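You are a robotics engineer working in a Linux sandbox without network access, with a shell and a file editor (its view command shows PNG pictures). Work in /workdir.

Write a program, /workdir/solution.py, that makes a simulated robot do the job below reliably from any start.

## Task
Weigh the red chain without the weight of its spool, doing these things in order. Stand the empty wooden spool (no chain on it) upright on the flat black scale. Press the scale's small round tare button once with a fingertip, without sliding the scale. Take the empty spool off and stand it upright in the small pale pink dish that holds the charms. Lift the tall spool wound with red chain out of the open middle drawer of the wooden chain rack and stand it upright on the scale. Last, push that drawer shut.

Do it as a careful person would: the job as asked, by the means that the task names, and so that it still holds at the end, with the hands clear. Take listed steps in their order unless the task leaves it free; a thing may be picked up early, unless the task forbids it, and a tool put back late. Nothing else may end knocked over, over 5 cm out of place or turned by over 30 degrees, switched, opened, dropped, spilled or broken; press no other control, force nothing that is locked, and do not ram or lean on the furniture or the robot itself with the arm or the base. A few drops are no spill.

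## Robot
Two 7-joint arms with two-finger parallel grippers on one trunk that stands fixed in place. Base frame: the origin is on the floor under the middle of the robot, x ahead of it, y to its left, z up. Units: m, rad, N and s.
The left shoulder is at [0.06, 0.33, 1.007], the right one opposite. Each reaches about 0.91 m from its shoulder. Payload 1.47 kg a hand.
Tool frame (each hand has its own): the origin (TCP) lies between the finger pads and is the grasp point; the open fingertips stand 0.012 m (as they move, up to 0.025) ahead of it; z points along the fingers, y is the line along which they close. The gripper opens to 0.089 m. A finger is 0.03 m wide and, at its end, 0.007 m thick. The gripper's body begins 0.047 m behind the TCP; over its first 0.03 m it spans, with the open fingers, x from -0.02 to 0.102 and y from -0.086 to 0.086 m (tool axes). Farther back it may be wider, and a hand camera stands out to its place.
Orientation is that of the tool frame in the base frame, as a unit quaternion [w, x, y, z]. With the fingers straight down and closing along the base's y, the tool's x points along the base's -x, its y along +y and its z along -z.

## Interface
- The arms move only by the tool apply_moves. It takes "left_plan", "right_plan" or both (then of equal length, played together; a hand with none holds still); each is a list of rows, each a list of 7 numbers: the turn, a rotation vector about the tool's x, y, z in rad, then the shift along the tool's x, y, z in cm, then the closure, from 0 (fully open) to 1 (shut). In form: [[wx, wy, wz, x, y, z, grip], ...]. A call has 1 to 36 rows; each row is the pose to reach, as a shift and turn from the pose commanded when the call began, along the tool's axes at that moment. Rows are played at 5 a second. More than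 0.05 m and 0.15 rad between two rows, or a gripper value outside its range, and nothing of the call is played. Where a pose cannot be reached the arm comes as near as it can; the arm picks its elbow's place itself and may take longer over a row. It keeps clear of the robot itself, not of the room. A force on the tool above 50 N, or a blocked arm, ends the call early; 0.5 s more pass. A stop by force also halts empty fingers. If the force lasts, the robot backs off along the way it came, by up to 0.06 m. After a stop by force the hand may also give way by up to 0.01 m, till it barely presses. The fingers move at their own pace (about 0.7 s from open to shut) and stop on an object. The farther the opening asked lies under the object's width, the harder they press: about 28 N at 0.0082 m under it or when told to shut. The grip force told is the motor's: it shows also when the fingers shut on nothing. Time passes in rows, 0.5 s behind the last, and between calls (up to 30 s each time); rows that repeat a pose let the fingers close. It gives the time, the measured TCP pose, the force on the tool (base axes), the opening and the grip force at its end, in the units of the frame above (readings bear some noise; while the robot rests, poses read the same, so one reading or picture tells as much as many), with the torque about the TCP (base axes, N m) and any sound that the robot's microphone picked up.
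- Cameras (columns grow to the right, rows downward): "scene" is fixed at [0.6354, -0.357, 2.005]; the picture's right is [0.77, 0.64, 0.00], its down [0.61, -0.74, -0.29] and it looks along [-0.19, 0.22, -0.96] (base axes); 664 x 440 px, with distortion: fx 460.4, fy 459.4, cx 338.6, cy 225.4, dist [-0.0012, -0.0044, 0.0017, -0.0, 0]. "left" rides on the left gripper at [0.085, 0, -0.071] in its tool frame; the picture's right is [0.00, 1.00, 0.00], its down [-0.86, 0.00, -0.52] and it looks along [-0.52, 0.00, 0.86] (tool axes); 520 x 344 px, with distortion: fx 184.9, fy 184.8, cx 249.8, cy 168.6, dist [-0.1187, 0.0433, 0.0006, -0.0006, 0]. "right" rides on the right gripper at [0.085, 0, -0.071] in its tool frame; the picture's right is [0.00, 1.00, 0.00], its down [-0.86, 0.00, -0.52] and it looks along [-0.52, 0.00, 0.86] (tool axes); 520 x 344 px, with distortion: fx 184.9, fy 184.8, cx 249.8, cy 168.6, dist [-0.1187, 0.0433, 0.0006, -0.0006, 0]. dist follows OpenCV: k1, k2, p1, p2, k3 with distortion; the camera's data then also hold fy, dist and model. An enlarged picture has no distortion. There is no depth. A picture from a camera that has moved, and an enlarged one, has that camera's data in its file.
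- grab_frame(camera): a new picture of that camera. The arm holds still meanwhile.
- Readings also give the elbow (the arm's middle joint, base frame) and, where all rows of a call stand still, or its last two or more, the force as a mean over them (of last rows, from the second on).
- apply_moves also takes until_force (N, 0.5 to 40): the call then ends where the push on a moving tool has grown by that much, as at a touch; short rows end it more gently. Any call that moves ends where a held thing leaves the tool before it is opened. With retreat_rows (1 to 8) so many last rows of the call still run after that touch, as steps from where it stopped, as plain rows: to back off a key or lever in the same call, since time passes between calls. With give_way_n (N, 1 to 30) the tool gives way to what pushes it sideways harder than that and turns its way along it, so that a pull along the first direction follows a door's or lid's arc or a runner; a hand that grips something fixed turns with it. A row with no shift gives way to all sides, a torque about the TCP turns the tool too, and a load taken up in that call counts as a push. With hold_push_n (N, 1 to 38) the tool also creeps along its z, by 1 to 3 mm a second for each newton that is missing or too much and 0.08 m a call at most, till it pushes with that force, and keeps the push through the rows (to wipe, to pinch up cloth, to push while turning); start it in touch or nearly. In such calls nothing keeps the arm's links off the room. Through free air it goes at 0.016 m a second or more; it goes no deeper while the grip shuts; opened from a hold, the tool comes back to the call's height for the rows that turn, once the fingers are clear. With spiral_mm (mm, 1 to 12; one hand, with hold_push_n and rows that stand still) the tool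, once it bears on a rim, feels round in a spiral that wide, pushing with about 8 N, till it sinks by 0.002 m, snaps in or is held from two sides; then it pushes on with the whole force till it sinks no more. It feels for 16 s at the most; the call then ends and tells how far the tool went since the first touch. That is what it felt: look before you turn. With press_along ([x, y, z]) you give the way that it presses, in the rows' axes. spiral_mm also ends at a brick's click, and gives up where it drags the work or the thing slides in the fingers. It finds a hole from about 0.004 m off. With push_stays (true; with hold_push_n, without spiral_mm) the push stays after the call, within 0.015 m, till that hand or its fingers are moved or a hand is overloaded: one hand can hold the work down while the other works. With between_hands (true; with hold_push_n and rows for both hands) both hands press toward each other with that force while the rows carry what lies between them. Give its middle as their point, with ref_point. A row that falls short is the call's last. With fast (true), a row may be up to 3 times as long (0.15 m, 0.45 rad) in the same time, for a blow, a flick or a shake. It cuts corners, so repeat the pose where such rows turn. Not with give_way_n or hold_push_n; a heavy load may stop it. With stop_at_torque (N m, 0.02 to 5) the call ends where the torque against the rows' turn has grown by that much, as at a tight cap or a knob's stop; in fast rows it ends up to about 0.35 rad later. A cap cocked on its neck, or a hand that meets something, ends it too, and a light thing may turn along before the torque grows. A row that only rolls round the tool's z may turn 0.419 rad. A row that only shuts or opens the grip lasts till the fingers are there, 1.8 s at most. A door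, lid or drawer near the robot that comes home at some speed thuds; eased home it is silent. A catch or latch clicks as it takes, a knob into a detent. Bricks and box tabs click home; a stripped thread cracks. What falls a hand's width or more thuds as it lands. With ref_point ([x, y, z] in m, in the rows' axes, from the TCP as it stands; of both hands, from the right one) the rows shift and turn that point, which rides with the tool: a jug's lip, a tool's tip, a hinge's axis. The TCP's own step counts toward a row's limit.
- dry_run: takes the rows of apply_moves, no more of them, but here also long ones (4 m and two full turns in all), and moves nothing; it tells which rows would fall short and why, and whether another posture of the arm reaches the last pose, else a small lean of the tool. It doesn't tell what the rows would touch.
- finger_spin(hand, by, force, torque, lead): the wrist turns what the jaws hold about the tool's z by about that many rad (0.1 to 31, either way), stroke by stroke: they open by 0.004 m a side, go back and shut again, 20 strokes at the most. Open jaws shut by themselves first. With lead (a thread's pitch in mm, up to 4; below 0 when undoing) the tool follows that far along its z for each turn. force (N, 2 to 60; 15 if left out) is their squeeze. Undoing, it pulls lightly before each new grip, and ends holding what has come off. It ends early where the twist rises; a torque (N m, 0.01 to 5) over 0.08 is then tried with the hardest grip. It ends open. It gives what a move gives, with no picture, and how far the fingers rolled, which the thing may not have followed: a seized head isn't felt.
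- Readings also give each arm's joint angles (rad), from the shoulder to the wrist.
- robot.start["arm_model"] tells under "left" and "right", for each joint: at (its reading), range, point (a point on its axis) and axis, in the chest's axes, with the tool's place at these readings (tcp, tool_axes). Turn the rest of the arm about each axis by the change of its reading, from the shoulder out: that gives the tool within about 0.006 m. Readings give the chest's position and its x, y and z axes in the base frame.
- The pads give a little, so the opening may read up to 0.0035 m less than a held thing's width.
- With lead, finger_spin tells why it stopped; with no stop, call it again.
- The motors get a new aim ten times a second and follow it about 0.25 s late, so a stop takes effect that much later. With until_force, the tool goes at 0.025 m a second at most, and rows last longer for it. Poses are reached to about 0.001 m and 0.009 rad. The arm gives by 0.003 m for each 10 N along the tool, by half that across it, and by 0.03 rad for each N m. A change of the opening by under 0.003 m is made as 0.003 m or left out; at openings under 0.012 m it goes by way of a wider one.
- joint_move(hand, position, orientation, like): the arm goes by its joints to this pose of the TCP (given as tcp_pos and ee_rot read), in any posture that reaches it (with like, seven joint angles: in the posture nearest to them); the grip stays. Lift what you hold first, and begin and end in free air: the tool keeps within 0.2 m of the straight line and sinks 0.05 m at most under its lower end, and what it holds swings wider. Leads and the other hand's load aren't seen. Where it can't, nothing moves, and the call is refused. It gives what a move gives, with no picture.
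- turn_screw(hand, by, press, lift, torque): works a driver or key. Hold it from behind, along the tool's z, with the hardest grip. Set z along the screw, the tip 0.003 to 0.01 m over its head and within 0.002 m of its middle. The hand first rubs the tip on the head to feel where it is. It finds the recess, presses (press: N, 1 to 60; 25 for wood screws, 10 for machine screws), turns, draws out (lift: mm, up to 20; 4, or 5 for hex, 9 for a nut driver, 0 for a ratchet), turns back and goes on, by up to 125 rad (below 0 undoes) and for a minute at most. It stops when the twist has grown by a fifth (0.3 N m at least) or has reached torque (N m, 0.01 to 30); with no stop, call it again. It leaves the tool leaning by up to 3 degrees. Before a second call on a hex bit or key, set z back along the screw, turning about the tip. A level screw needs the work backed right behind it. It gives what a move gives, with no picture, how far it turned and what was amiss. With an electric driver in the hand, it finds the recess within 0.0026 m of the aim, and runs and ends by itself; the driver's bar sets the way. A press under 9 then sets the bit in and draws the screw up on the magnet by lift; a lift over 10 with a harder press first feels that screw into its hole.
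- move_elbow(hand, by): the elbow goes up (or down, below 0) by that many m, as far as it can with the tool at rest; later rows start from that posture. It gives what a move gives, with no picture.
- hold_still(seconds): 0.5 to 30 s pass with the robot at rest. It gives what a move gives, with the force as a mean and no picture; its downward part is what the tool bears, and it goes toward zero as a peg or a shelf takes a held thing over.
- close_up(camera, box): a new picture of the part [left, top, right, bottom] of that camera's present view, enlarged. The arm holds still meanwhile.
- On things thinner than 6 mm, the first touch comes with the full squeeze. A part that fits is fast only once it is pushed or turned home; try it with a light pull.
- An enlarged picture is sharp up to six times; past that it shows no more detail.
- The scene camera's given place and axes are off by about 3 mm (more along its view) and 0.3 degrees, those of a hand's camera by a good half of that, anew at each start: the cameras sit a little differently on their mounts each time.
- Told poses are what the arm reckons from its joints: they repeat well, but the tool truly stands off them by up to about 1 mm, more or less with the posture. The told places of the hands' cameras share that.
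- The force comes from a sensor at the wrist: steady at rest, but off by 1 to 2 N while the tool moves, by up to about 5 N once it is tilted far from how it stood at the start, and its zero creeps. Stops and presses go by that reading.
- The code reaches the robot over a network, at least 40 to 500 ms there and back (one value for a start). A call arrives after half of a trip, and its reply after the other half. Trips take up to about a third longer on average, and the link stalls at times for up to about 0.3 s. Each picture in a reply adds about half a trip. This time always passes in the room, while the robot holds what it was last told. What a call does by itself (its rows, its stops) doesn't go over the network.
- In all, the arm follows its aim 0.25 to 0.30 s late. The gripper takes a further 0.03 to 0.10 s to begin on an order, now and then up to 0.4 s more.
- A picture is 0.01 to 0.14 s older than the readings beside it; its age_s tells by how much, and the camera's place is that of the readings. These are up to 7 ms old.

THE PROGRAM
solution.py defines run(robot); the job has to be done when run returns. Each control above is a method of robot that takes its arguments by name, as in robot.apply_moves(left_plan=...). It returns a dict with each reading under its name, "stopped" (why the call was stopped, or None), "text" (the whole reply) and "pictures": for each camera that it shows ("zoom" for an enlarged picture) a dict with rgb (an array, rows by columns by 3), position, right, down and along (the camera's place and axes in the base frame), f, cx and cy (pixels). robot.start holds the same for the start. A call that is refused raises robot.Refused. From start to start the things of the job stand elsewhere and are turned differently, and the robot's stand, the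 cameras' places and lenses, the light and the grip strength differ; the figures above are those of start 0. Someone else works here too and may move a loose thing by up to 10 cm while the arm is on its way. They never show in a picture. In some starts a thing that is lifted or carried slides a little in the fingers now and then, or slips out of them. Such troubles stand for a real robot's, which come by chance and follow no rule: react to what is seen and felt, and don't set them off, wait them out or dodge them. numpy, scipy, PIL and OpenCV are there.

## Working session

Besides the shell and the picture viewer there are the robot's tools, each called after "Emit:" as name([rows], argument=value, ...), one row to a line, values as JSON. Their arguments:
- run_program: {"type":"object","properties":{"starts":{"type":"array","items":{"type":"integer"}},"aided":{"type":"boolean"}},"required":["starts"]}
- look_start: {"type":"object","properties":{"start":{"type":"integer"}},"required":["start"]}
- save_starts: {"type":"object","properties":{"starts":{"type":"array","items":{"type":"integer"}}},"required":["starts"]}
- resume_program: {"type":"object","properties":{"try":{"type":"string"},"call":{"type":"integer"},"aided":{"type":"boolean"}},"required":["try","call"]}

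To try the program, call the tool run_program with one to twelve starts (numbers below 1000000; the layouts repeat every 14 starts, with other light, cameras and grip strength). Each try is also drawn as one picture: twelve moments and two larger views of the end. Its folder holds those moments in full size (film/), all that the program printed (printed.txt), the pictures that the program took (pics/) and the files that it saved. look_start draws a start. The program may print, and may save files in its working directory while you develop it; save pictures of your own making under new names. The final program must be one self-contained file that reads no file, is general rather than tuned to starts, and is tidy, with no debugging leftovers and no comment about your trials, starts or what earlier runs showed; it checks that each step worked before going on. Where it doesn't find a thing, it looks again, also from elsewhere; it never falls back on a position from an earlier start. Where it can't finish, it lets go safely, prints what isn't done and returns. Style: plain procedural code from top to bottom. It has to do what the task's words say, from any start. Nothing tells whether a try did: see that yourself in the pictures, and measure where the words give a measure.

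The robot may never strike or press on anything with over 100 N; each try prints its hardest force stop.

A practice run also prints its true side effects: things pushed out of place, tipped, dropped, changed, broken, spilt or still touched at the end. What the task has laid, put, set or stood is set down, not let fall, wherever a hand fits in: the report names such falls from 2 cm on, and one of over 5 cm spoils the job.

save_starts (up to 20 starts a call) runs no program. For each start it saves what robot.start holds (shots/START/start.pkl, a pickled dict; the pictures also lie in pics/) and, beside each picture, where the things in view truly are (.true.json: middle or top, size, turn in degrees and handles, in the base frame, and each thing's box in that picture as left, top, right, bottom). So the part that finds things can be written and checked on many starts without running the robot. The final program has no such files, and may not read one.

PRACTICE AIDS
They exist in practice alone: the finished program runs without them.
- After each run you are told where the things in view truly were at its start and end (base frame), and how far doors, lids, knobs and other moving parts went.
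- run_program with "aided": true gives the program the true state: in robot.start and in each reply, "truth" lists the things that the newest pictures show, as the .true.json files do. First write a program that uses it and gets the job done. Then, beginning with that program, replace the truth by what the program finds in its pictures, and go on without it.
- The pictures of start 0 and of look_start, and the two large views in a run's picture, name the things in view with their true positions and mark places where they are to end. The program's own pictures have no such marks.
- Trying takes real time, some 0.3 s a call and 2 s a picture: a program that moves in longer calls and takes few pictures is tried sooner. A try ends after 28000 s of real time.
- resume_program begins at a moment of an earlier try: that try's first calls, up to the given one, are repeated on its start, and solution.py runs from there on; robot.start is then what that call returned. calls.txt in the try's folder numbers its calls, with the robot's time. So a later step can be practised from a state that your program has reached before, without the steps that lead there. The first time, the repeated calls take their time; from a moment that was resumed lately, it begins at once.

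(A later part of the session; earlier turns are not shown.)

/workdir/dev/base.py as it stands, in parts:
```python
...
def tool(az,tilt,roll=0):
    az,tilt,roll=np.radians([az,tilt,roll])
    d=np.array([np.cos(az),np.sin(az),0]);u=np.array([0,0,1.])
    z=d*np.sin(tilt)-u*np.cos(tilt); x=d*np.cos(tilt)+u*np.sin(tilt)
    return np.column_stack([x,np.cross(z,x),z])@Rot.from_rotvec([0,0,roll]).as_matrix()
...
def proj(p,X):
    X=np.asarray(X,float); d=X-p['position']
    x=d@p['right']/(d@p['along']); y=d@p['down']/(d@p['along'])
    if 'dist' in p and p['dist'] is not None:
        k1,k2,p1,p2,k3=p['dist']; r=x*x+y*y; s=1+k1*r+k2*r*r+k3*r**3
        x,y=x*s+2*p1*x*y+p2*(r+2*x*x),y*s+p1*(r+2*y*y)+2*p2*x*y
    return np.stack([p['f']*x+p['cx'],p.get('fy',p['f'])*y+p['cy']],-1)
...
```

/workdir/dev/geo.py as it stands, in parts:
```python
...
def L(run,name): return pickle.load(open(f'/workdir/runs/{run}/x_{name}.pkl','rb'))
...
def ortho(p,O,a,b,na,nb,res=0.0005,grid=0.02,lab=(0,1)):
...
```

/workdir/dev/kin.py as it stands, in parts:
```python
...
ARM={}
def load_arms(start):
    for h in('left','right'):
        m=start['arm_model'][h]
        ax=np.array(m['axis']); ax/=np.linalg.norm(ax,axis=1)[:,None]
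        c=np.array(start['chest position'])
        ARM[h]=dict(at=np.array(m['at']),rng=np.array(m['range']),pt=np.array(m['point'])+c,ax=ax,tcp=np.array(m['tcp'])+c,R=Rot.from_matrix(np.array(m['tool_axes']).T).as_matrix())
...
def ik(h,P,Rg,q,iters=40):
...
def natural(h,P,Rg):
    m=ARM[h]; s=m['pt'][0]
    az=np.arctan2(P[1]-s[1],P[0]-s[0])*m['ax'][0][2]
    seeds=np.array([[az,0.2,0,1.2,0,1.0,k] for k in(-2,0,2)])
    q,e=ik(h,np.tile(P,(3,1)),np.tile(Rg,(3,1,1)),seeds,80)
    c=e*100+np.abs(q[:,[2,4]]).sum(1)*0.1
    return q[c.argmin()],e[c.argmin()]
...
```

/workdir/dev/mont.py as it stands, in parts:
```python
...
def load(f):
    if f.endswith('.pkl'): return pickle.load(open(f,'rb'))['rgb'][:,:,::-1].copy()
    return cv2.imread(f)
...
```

View /workdir/tmp/a.png

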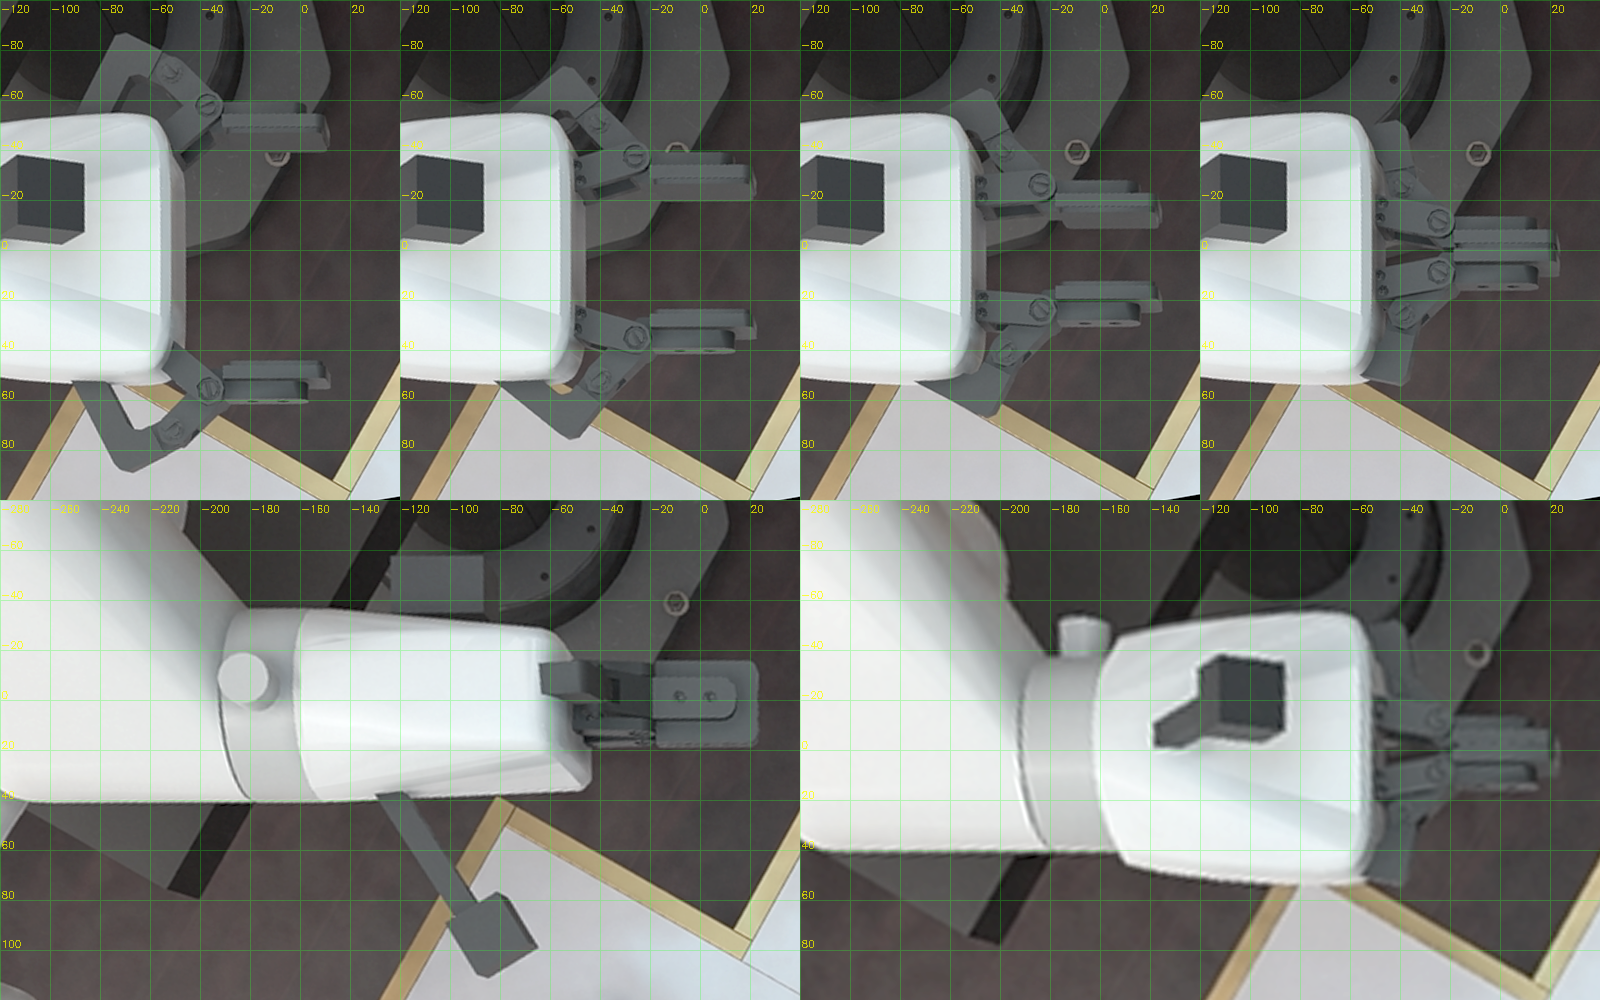

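```bash
cd /workdir; cat >> dev/geo.py <<'E'
def things(s):
    T={}
    for c in ['scene','left','right']:
        for t in json.load(open(f'/workdir/shots/{s%14}/pics/000_{c}.true.json'))['things']: T.setdefault(t['name'],t)
    return T
def rackpose(s):
    t=things(s)['red enamel chain spool']; return np.array(t['centre'][:2]+[0]),np.radians(t['yaw']+90)
def torack(p,s):
    o,a=rackpose(s); R=Rot.from_rotvec([0,0,-a]).as_matrix(); p=dict(p)
    p['position']=R@(p['position']-o)
    for k in('right','down','along'): p[k]=R@p[k]
    return p
E
cat > tmp/t.py <<'E'
exec(open('dev/geo.py').read())
ims=[]
for s in(0,1,3,4,5,6):
    p=torack(L(f'004_start{s}','rack'),s); print(s,p['position'])
    ims.append(ortho(p,[-0.12,0.26,1.167],[1,0,0],[0,-1,0],0.30,0.44,0.0005))
cv2.imwrite('tmp/a.png',np.hstack(ims[:3])); cv2.imwrite('tmp/b.png',np.hstack(ims[3:]))
E
python3 tmp/t.py
```

```text
0 [ 0.0394 -0.509   2.005 ]
1 [-0.0816 -0.1511  2.0845]
3 [ 0.2686 -0.1063  2.0665]
4 [ 0.0331 -0.3704  2.0302]
5 [ 0.2557 -0.3571  2.0603]
6 [ 0.0385 -0.4857  2.1208]
```

View /workdir/tmp/a.png

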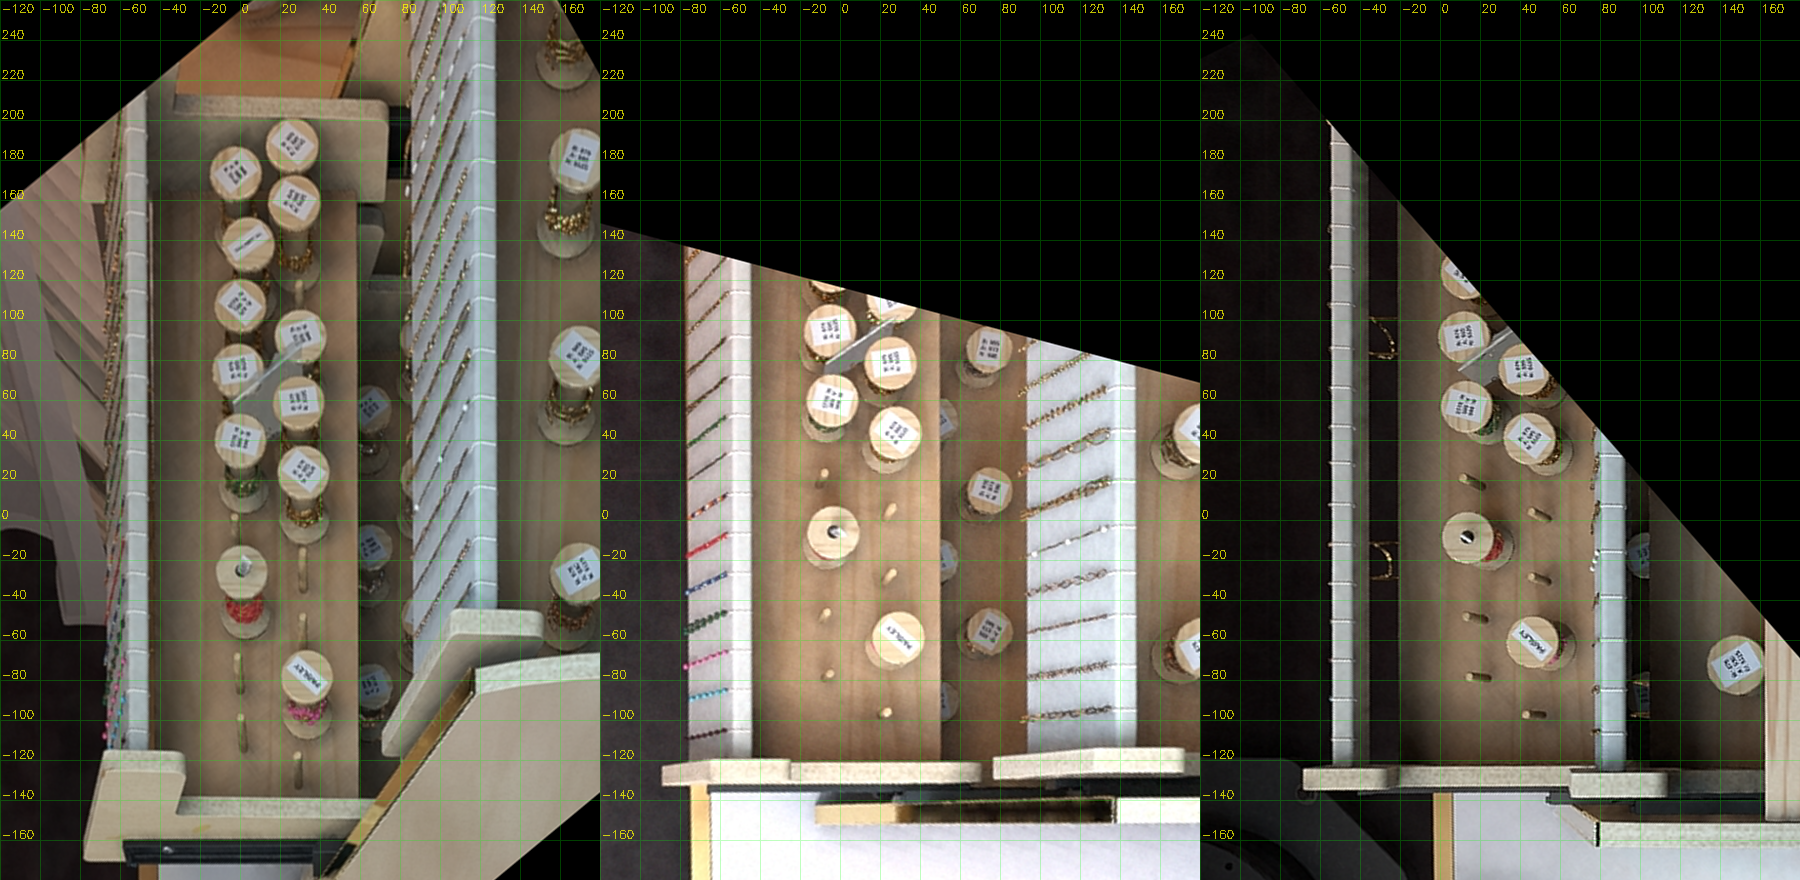

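View /workdir/tmp/b.png

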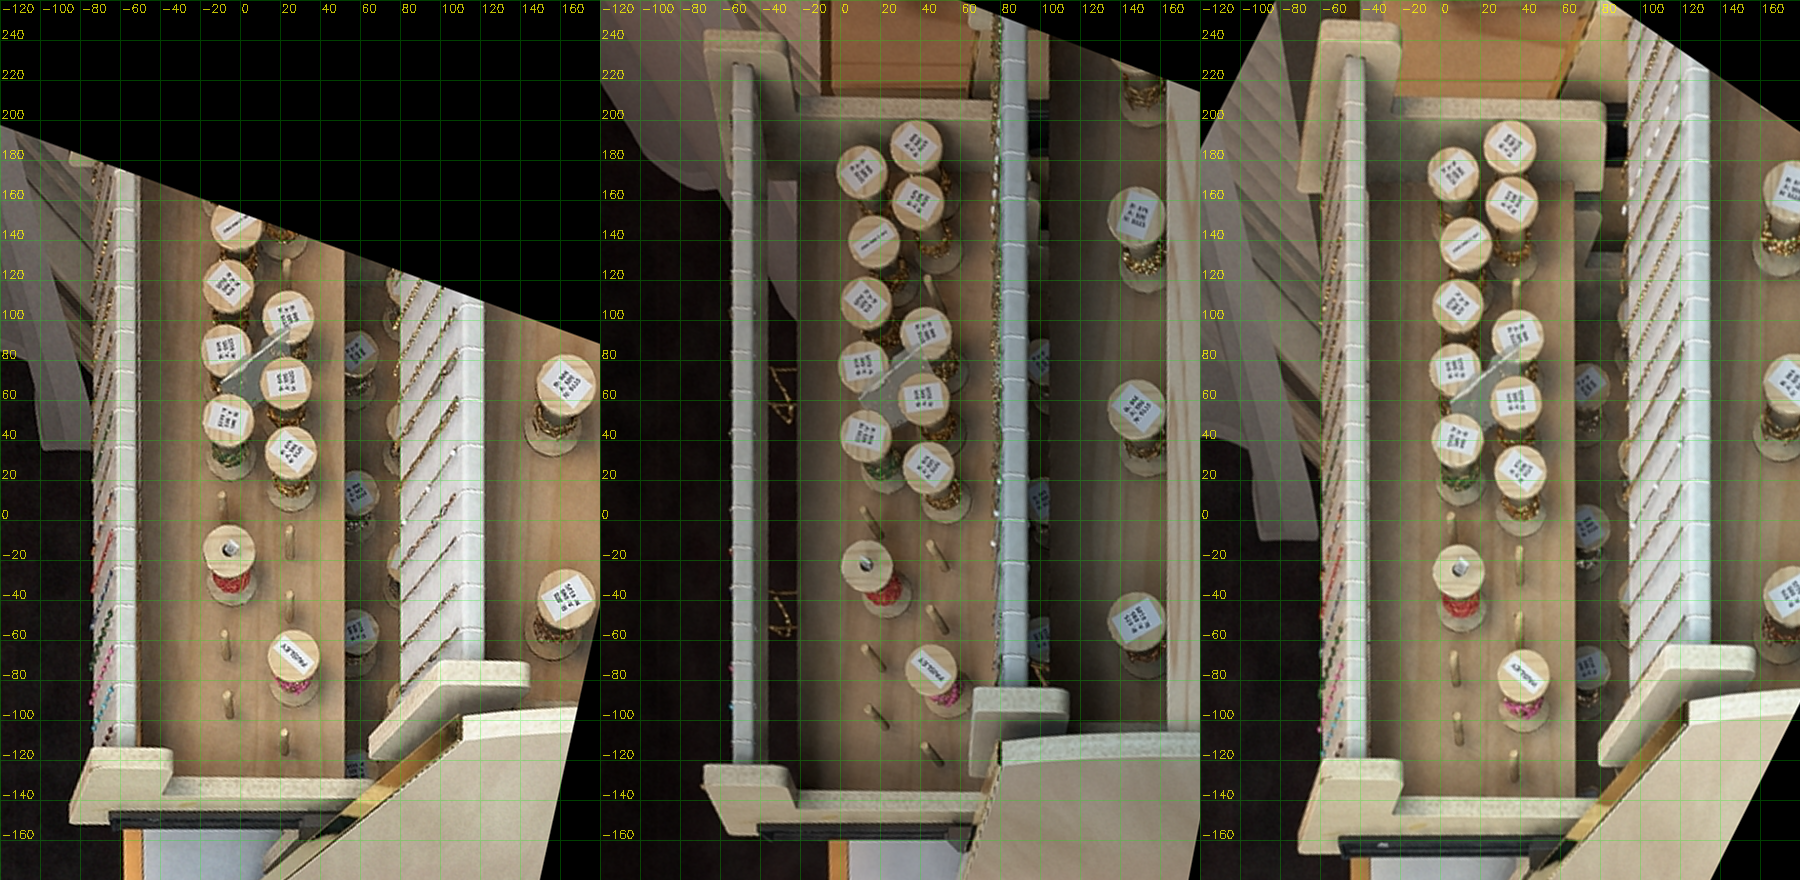

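```bash
cd /workdir; cat > tmp/t.py <<'E'
exec(open('dev/geo.py').read())
def R0(run,n): return torack(L(run,n),0)
views=[R0('003_start0','k2'),R0('003_start0','k2z'),R0('003_start0','l6'),R0('003_start0','l6z'),R0('003_start0','l5z'),R0('003_start0','l5')]
def prism(prof,v0,v1):
    E=[]
    for i,(u,z) in enumerate(prof):
        u2,z2=prof[(i+1)%len(prof)]
        E+=[((u,v0,z),(u2,v0,z2)),((u,v1,z),(u2,v1,z2)),((u,v0,z),(u,v1,z))]
    return E
E=[]
E+=prism([(-.077,1.078),(-.057,1.168),(-.047,1.166),(-.067,1.076)],-.12,.235)
for v in(-.131,.235):
    E+=prism([(-.090,1.073),(-.067,1.181),(-.028,1.181),(-.033,1.130),(.072,1.130),(.072,1.073)],v,v+.011)
    E+=prism([(.066,1.197),(.089,1.305),(.128,1.305),(.105,1.197)],v,v+.011)
    E+=prism([(.004,.949),(.027,1.057),(.066,1.057),(.043,.949)],v,v+.011)
E+=prism([(.079,1.202),(.099,1.292),(.109,1.29),(.089,1.20)],-.12,.235)
for v in(-.151,.255): E+=prism([(.002,.94),(.103,1.299),(.18,1.313),(.254,1.299),(.254,.94)],v,v+.011)
for u,v in[(0,.034),(0,-.038),(0,-.068),(.034,.015),(.034,-.018),(.034,-.089)]: E.append(((u,v,1.08),(u,v,1.112)))
for u,v in[(0,0),(0,.069),(.033,.051),(.034,-.055)]:
    for z in(1.123,1.08):
        a=np.linspace(0,2*np.pi,17); c=np.c_[u+.0135*np.cos(a),v+.0135*np.sin(a),z+0*a]; E+=list(zip(c[:-1],c[1:]))
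ims=[]
for p in views:
    k=1.25; im=cv2.resize(p['rgb'][:344,:,::-1].copy(),None,fx=k,fy=k)
    for a,b in E:
        X=np.linspace(a,b,12)
        if((X-p['position'])@p['along']).min()<0.03: continue
        cv2.polylines(im,[(((proj(p,X)+.5)*k-.5)*16).astype(np.int32)],False,(0,255,0),1,cv2.LINE_AA,4)
    ims.append(im)
cv2.imwrite('tmp/a.png',np.vstack([np.hstack(ims[:3]),np.hstack(ims[3:])]))
E
python3 tmp/t.py
```

```text
(no output)
```

View /workdir/tmp/a.png

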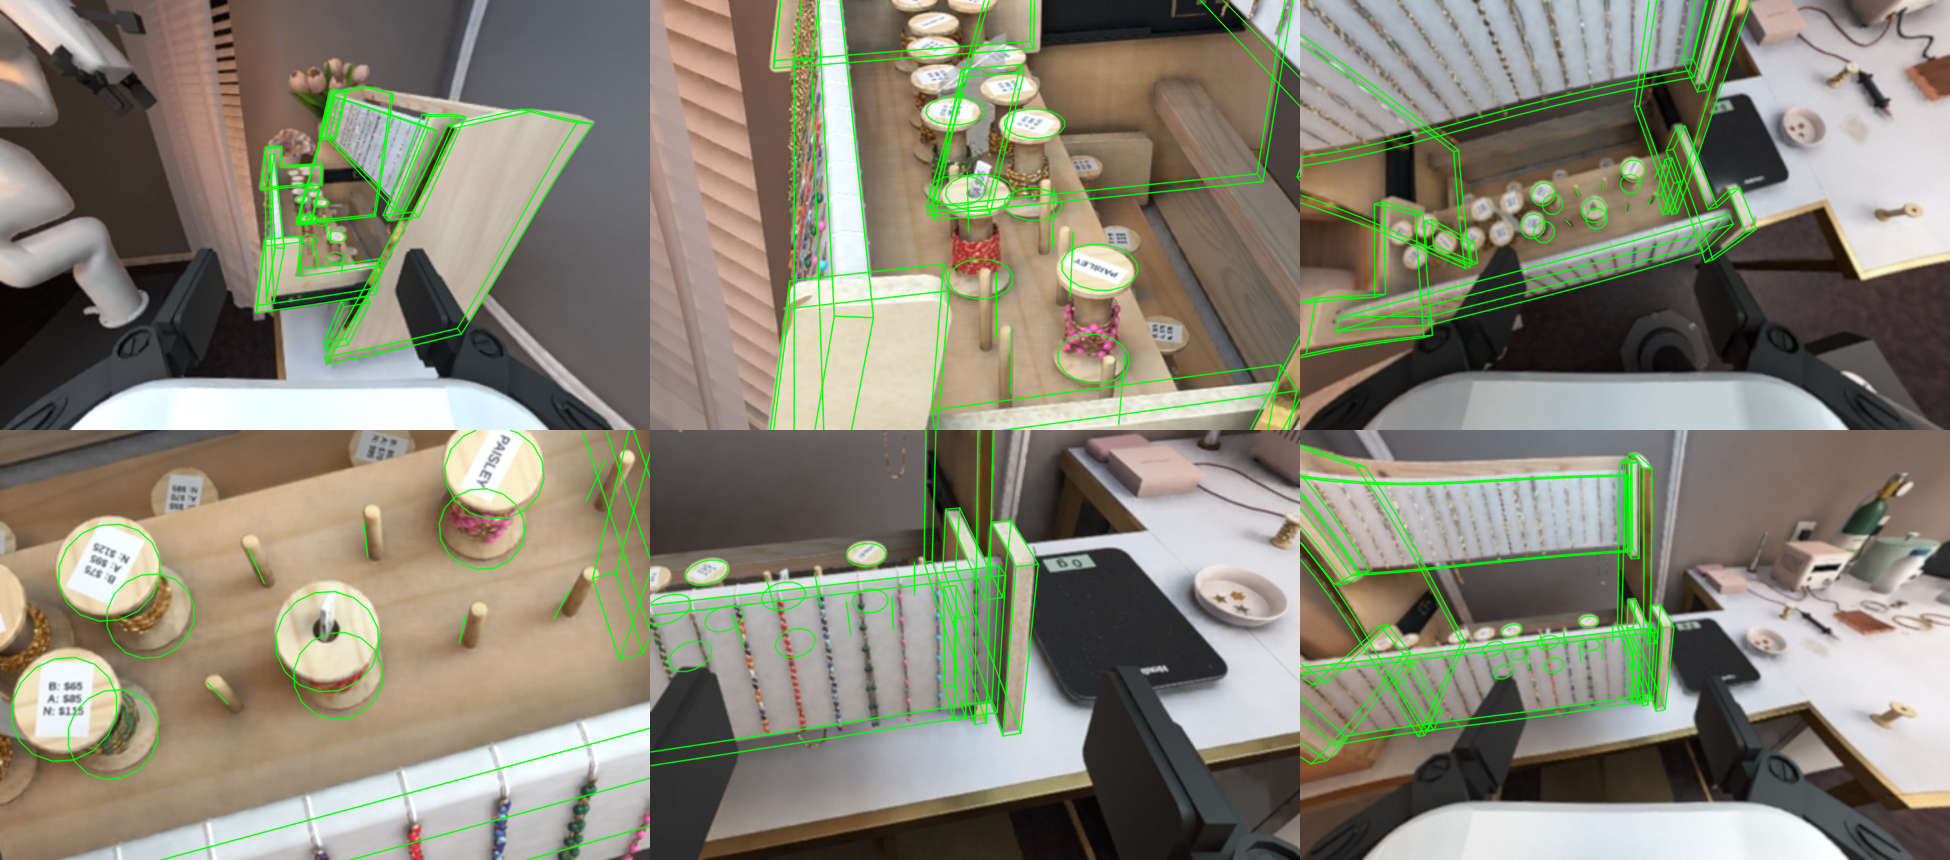

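```bash
cd /workdir; cat > tmp/feas.py <<'E'
exec(open('dev/geo.py').read()); exec(open('dev/kin.py').read())
def boxpts(x0,x1,y0,y1,z0,z1,s=0.012):
    g=[np.linspace(a,b,max(2,int(np.ceil((b-a)/s))+1)) for a,b in((x0,x1),(y0,y1),(z0,z1))]
    P=np.stack(np.meshgrid(*g,indexing='ij'),-1).reshape(-1,3)
    on=(np.isclose(P,[x0,y0,z0])|np.isclose(P,[x1,y1,z1])).any(1)
    return P[on]
def hand(w):
    h=w/2
    P=[boxpts(-.026,.031,-.053,.053,-.09,-.047),boxpts(-.036,.036,-.05,.05,-.16,-.09),boxpts(-.057,-.035,-.02,.02,-.125,-.087),boxpts(.072,.105,-.016,.016,-.1,-.064),boxpts(.04,.07,-.006,.006,-.125,-.095)]
    for s in(1,-1):
        P+=[boxpts(-.015,.015,h,h+.007,-.02,.023)*[1,s,1],boxpts(-.015,.015,h,h+.018,-.047,-.02)*[1,s,1],boxpts(-.01,.01,h+.02,h+.05,-.075,-.038)*[1,s,1]]
    return np.vstack(P)
B=np.array([[-.079,-.066,-.12,.235,1.07,1.172,.22],[-.09,-.052,-.131,-.12,1.073,1.182,.22],[-.09,-.052,.235,.246,1.073,1.182,.22],[-.05,.072,-.14,-.12,1.073,1.131,0],[-.016,.05,.055,.235,1.08,1.124,0],[.019,.047,.037,.065,1.08,1.124,0],[.02,.048,-.069,-.041,1.08,1.124,0],
[.076,.2,-.12,.235,1.195,1.30,.22],[.066,.2,-.131,-.12,1.195,1.306,.22],[.002,.15,-.151,-.14,.94,1.313,.28],[.1,.254,-.151,.27,.94,1.313,0],[.004,.2,-.14,.25,.94,1.06,.22]])
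def dist(P):
    d=np.full(P.shape[:-1],9.)
    for u0,u1,v0,v1,z0,z1,sh in B:
        u=P[...,0]-sh*(P[...,2]-z0)
        a=np.stack([np.maximum(u0-u,u-u1),np.maximum(v0-P[...,1],P[...,1]-v1),np.maximum(z0-P[...,2],P[...,2]-z1)],-1)
        d=np.minimum(d,np.linalg.norm(np.maximum(a,0),axis=-1)+np.minimum(a.max(-1),0))
    return d
H=hand(0.04); print(len(H))
AZ=np.arange(-180,180,15); TI=np.arange(-15,55,5)
zs=(1.128,1.15,1.18,1.21,1.235)
C=np.array([[min(dist(H@tool(a,t).T+[0,0,z]).min() for z in zs) for a in AZ] for t in TI])
print('    ',''.join('%5d'%a for a in AZ))
for t,r in zip(TI,C): print('%4d'%t,''.join('%5d'%round(1000*c) for c in r))
def reach(h,P,az,t):
    m=ARM[h]; s=m['pt'][0]; rad=np.arctan2(P[1]-s[1],P[0]-s[0]); sg=m['ax'][0][2]
    rel=(np.radians(az)-rad+np.pi)%(2*np.pi)-np.pi
    seeds=np.array([[rad*sg,0.2,0,1.4,0,1.0,-sg*r] for r in rel])
    q,e=ik(h,np.tile(P,(len(az),1)),np.array([tool(a,b) for a,b in zip(az,t)]),seeds,50)
    return np.where(e<1e-3,q[:,3],0)
A,T=np.meshgrid(AZ,TI)
for s in range(14):
    d=pickle.load(open(f'shots/{s}/start.pkl','rb')); load_arms(d)
    o,a=rackpose(s); Th=things(s); pan=np.array(Th['bench scale pan']['top'])
    out=''
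    for h in('left','right'):
        ok=C.ravel()>0.007
        r1=np.minimum(reach(h,o+[0,0,1.128],A.ravel()[ok]+np.degrees(a),T.ravel()[ok]),reach(h,o+[0,0,1.235],A.ravel()[ok]+np.degrees(a),T.ravel()[ok]))
        sh=ARM[h]['pt'][0]; rad=np.degrees(np.arctan2(pan[1]-sh[1],pan[0]-sh[0]))
        r2=reach(h,pan+[0,0,0.08],np.where(TI<0,rad+180,rad),TI)
        sc=np.minimum(r1,r2[np.searchsorted(TI,T.ravel()[ok])])
        good=sc>0.6
        k=np.argmax(np.where(good,C.ravel()[ok],-1))
        out+=f' {h}: n={good.sum()} best az {A.ravel()[ok][k]} tilt {T.ravel()[ok][k]} cl {C.ravel()[ok][k]*good[k]:.3f} q4 {sc[k]:.2f} |'
    print(s,out)
E
python3 tmp/feas.py
```

```text
936
      -180 -165 -150 -135 -120 -105  -90  -75  -60  -45  -30  -15    0   15   30   45   60   75   90  105  120  135  150  165
 -15     3   -6   -6   -6   -6   -6   -5   -6   -5  -20  -30  -39  -39  -39  -30  -20   -5   -6   -5   -6   -6   -6   -6   -6
 -10     6   -3   -4   -4   -6   -6   -5   -5   -6  -15  -29  -35  -35  -35  -29  -15   -6   -5   -5   -6   -6   -4   -4   -3
  -5     9    0   -1   -6   -5   -6   -5   -5   -5  -12  -23  -29  -29  -29  -23  -12   -5   -5   -5   -6   -5   -6   -1    0
   0    11    3    1   -5   -6   -6   -5   -6   -6   -6  -19  -24  -24  -24  -19   -6   -6   -6   -5   -6   -6   -5    1    3
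   5    11    6    4   -4   -5   -5   -5   -6   -5   -6  -14  -18  -17  -18  -14   -6   -5   -6   -5   -5   -5   -4    4    6
  10     7    4    6   -5   -6   -5   -5   -6   -6   -4   -9  -14  -13  -14   -9   -4   -6   -6   -5   -5   -6   -5    6    4
  15    -3   -5   -1   -5   -5   -6   -5   -6   -6   -5   -6   -5   -4   -5   -6   -5   -6   -6   -5   -6   -5   -5   -1   -5
  20   -14  -15  -11   -6   -5   -6   -5   -6   -5   -6   -5   -6    1   -6   -5   -6   -5   -6   -5   -6   -5   -6  -11  -15
  25   -22  -22  -22  -16   -6   -5   -6   -6   -6   -6   -6   -6   -3   -6   -6   -6   -6   -6   -6   -5   -6  -16  -22  -22
  30   -28  -33  -33  -26  -11   -6   -6   -6   -6   -6   -6   -6   -6   -6   -6   -6   -6   -6   -6   -6  -11  -26  -33  -33
  35   -36  -43  -43  -36  -18   -6   -6   -6   -6   -6   -6   -6   -5   -6   -6   -6   -6   -6   -6   -6  -18  -36  -43  -43
  40   -42  -51  -50  -40  -25   -5   -6   -6   -6   -6   -6   -6   -3   -6   -6   -6   -6   -6   -6   -5  -25  -40  -50  -51
  45   -43  -51  -50  -43  -27   -6   -6   -6   -6   -6   -6   -6   -6   -6   -6   -6   -6   -6   -6   -6  -26  -43  -50  -51
  50   -49  -54  -52  -45  -30   -8   -6   -6   -6   -6   -6   -6   -6   -6   -6   -6   -6   -6   -6   -6  -27  -45  -52  -54
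0  left: n=0 best az -180 tilt -5 cl 0.000 q4 0.00 | right: n=0 best az -180 tilt -5 cl 0.000 q4 0.00 |
1  left: n=0 best az -180 tilt -5 cl 0.000 q4 0.00 | right: n=0 best az -180 tilt -5 cl 0.000 q4 0.00 |
2  left: n=0 best az -180 tilt -5 cl 0.000 q4 0.00 | right: n=0 best az -180 tilt -5 cl 0.000 q4 0.00 |
3  left: n=0 best az -180 tilt -5 cl 0.000 q4 0.00 | right: n=0 best az -180 tilt -5 cl 0.000 q4 0.00 |
4  left: n=2 best az -180 tilt 5 cl 0.011 q4 1.33 | right: n=0 best az -180 tilt -5 cl 0.000 q4 0.00 |
5  left: n=0 best az -180 tilt -5 cl 0.000 q4 0.00 | right: n=0 best az -180 tilt -5 cl 0.000 q4 0.00 |
6  left: n=0 best az -180 tilt -5 cl 0.000 q4 0.00 | right: n=0 best az -180 tilt -5 cl 0.000 q4 0.00 |
7  left: n=0 best az -180 tilt -5 cl 0.000 q4 0.00 | right: n=0 best az -180 tilt -5 cl 0.000 q4 0.00 |
8  left: n=2 best az -180 tilt 5 cl 0.011 q4 1.10 | right: n=0 best az -180 tilt -5 cl 0.000 q4 0.00 |
9  left: n=2 best az -180 tilt 5 cl 0.011 q4 1.24 | right: n=0 best az -180 tilt -5 cl 0.000 q4 0.00 |
10  left: n=2 best az -180 tilt 5 cl 0.011 q4 1.27 | right: n=0 best az -180 tilt -5 cl 0.000 q4 0.00 |
11  left: n=0 best az -180 tilt -5 cl 0.000 q4 0.00 | right: n=0 best az -180 tilt -5 cl 0.000 q4 0.00 |
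12  left: n=0 best az -180 tilt -5 cl 0.000 q4 0.00 | right: n=0 best az -180 tilt -5 cl 0.000 q4 0.00 |
13  left: n=0 best az -180 tilt -5 cl 0.000 q4 0.00 | right: n=0 best az -180 tilt -5 cl 0.000 q4 0.00 |
```

```bash
cd /workdir; cat > tmp/feas2.py <<'E'
src=open('tmp/feas.py').read().split("H=hand(0.04)")[0]; exec(src)
def hand(w):
    h=w/2; c,s=np.cos(np.radians(31)),np.sin(np.radians(31))
    cam=boxpts(-.013,.013,-.015,.015,-.026,0,0.006)@np.array([[c,0,s],[0,1,0],[-s,0,c]])+[.085,0,-.071]
    P=[boxpts(-.02,.031,-.053,.053,-.077,-.047,.005),boxpts(-.032,.036,-.05,.05,-.16,-.078),boxpts(-.057,-.035,-.02,.02,-.125,-.087),cam]
    for s in(1,-1):
        P+=[boxpts(-.015,.015,h,h+.007,-.02,.023,.005)*[1,s,1],boxpts(-.015,.015,h,h+.018,-.047,-.02,.005)*[1,s,1],boxpts(-.01,.01,h+.02,h+.05,-.075,-.038,.005)*[1,s,1]]
    return np.vstack(P)
H=hand(0.04)
for cx,cz in[(-.005,.005),(-.005,.01),(-.008,.01),(-.002,.01),(-.005,.014)]:
    print(cx,cz)
    for az in(0,5,10):
        print('  az',az,[(t,round(1000*dist((H-[cx,0,cz])@tool(az,t).T+[0,0,1.121]).min())) for t in(16,18,20,21,22,24,26)])
sp=boxpts(-.0135,.0135,-.0135,.0135,-.041,.002,.006)
c=np.array([-.005,0,.008]); R0=tool(0,21); spt=sp@R0+c
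for path in [[(0,0,21),(0,.04,21),(0,.075,32),(-.005,.11,42),(-.06,.115,45),(-.12,.115,45)],[(0,0,21),(0,.04,21),(-.005,.07,28),(-.012,.105,38),(-.06,.11,40),(-.12,.11,40)]]:
    pts=np.vstack([np.linspace(a,b,5)[:-1] for a,b in zip(path[:-1],path[1:])])
    print([ (round(1000*dist((H-c)@tool(0,t).T+[u,0,1.121+z]).min()),round(1000*dist((spt-c)@tool(0,t).T+[u,0,1.121+z]).min())) for u,z,t in pts])
    for s in range(14):
        d=pickle.load(open(f'shots/{s}/start.pkl','rb')); load_arms(d); o,a=rackpose(s); Rz=Rot.from_rotvec([0,0,a]).as_matrix()
        out=''
        for h in('left','right'):
            out+=' '+h+' '+' '.join('%.2f'%(q[3]*(e<1e-3)) for q,e in[natural(h,o+Rz@([u,0,1.121+z]-tool(0,t)@c),Rz@tool(0,t)) for u,z,t in path])
        print(s,out)
E
python3 tmp/feas2.py
cat > tmp/t.py <<'E'
exec(open('dev/geo.py').read())
a=L('003_start0','r2z');b=L('003_start0','r5z');c=L('003_start0','r3');d=L('004_start0','scale')
i1=ortho(a,[0.641,-0.27,0.944],[1,0,0],[0,-1,0],0.12,0.12,0.00025,0.01)
i2=ortho(a,[0.641,-0.27,0.962],[1,0,0],[0,-1,0],0.12,0.12,0.00025,0.01)
i3=ortho(b,[0.641,-0.27,0.962],[1,0,0],[0,-1,0],0.12,0.12,0.00025,0.01)
ang=np.radians(91);ex=np.array([np.cos(ang),np.sin(ang),0]);ey=np.array([-ex[1],ex[0],0])
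i4=ortho(d,np.array([0.703,-0.162,0.958])-0.12*ex+0.12*ey,ex,-ey,0.24,0.24,0.0005,0.02,lab=(2,2))
cv2.imwrite('tmp/a.png',np.hstack([i1,i2,i3,i4]))
E
python3 tmp/t.py
```

```text
-0.005 0.005
  az 0 [(16, 1), (18, 6), (20, 8), (21, 7), (22, 6), (24, 4), (26, 3)]
  az 5 [(16, 0), (18, 5), (20, 4), (21, 3), (22, 2), (24, 0), (26, -1)]
  az 10 [(16, 0), (18, 3), (20, 2), (21, 1), (22, 0), (24, -1), (26, -2)]
-0.005 0.01
  az 0 [(16, 4), (18, 9), (20, 8), (21, 7), (22, 6), (24, 4), (26, 3)]
  az 5 [(16, 3), (18, 6), (20, 4), (21, 3), (22, 2), (24, 0), (26, -1)]
  az 10 [(16, 2), (18, 3), (20, 2), (21, 1), (22, 0), (24, -1), (26, -2)]
-0.008 0.01
  az 0 [(16, 1), (18, 6), (20, 10), (21, 10), (22, 9), (24, 7), (26, 5)]
  az 5 [(16, 0), (18, 5), (20, 7), (21, 6), (22, 5), (24, 3), (26, 1)]
  az 10 [(16, 0), (18, 5), (20, 4), (21, 3), (22, 2), (24, 1), (26, -1)]
-0.002 0.01
  az 0 [(16, 6), (18, 7), (20, 5), (21, 4), (22, 4), (24, 2), (26, 1)]
  az 5 [(16, 5), (18, 3), (20, 1), (21, 0), (22, 0), (24, -2), (26, -3)]
  az 10 [(16, 2), (18, 1), (20, -1), (21, -1), (22, -2), (24, -3), (26, -4)]
-0.005 0.014
  az 0 [(16, 6), (18, 10), (20, 8), (21, 7), (22, 6), (24, 4), (26, 2)]
  az 5 [(16, 5), (18, 6), (20, 4), (21, 3), (22, 2), (24, 1), (26, -1)]
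  az 10 [(16, 4), (18, 3), (20, 1), (21, 1), (22, 0), (24, -1), (26, -3)]
[(7, 24), (10, 24), (13, 24), (20, 24), (23, 24), (26, 24), (29, 28), (32, 30), (36, 32), (39, 33), (43, 35), (47, 37), (52, 40), (46, 29), (44, 21), (45, 20), (47, 21), (53, 27), (61, 34), (72, 42)]
0  left 1.65 1.51 1.64 1.75 1.93 2.06 right 0.00 0.00 0.00 0.00 0.90 1.12
1  left 1.20 0.99 1.21 1.36 1.60 1.76 right 0.54 0.00 0.59 0.93 1.26 1.45
2  left 1.02 0.73 1.07 1.26 1.55 1.74 right 0.00 0.00 0.00 0.00 0.65 1.06
3  left 1.79 1.65 1.78 1.89 2.08 2.20 right 0.00 0.00 0.00 0.00 0.00 0.00
4  left 2.23 2.09 2.16 2.22 2.31 2.34 right 0.00 0.00 0.00 0.00 0.00 0.00
5  left 1.76 1.62 1.75 1.86 2.05 2.18 right 0.00 0.00 0.00 0.00 0.00 0.00
6  left 1.57 1.42 1.58 1.71 1.93 2.08 right 0.00 0.00 0.00 0.00 0.00 0.00
7  left 1.79 1.65 1.78 1.89 2.08 2.20 right 0.00 0.00 0.00 0.00 0.00 0.00
8  left 2.11 1.98 2.06 2.14 2.26 2.32 right 0.00 0.00 0.00 0.00 0.00 0.00
9  left 2.28 2.14 2.19 2.23 2.30 2.30 right 0.00 0.00 0.00 0.00 0.00 0.64
10  left 2.18 2.05 2.11 2.17 2.27 2.30 right 0.00 0.00 0.00 0.00 0.00 0.00
11  left 1.74 1.60 1.71 1.80 1.95 2.05 right 1.06 0.79 1.00 1.13 1.34 1.46
12  left 1.79 1.65 1.78 1.89 2.08 2.20 right 0.00 0.00 0.00 0.00 0.00 0.00
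13  left 1.34 1.16 1.35 1.49 1.71 1.87 right 0.00 0.00 0.00 0.00 1.01 1.24
[(7, 24), (10, 24), (13, 24), (20, 24), (23, 24), (25, 24), (27, 27), (28, 26), (30, 26), (32, 26), (35, 27), (39, 28), (44, 30), (39, 20), (39, 14), (40, 15), (42, 17), (48, 22), (58, 28), (68, 37)]
0  left 1.65 1.51 1.58 1.70 1.86 1.99 right 0.00 0.00 0.00 0.00 0.71 1.01
1  left 1.20 0.99 1.12 1.30 1.51 1.68 right 0.54 0.00 0.00 0.83 1.15 1.36
2  left 1.02 0.73 0.96 1.20 1.45 1.66 right 0.00 0.00 0.00 0.00 0.00 0.91
3  left 1.79 1.65 1.72 1.84 2.00 2.13 right 0.00 0.00 0.00 0.00 0.00 0.00
4  left 2.23 2.09 2.12 2.18 2.25 2.28 right 0.00 0.00 0.00 0.00 0.00 0.00
5  left 1.76 1.62 1.70 1.82 1.97 2.11 right 0.00 0.00 0.00 0.00 0.00 0.00
6  left 1.57 1.42 1.51 1.66 1.84 2.00 right 0.00 0.00 0.00 0.00 0.00 0.00
7  left 1.79 1.65 1.72 1.84 2.00 2.13 right 0.00 0.00 0.00 0.00 0.00 0.00
8  left 2.11 1.98 2.02 2.09 2.19 2.26 right 0.00 0.00 0.00 0.00 0.00 0.00
9  left 2.28 2.14 2.15 2.19 2.24 2.25 right 0.00 0.00 0.00 0.00 0.00 0.00
10  left 2.18 2.05 2.07 2.13 2.20 2.24 right 0.00 0.00 0.00 0.00 0.00 0.00
11  left 1.74 1.60 1.66 1.75 1.88 1.99 right 1.06 0.79 0.91 1.08 1.26 1.39
12  left 1.79 1.65 1.72 1.84 2.00 2.13 right 0.00 0.00 0.00 0.00 0.00 0.00
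13  left 1.34 1.16 1.27 1.43 1.63 1.79 right 0.00 0.00 0.00 0.00 0.85 1.14
```

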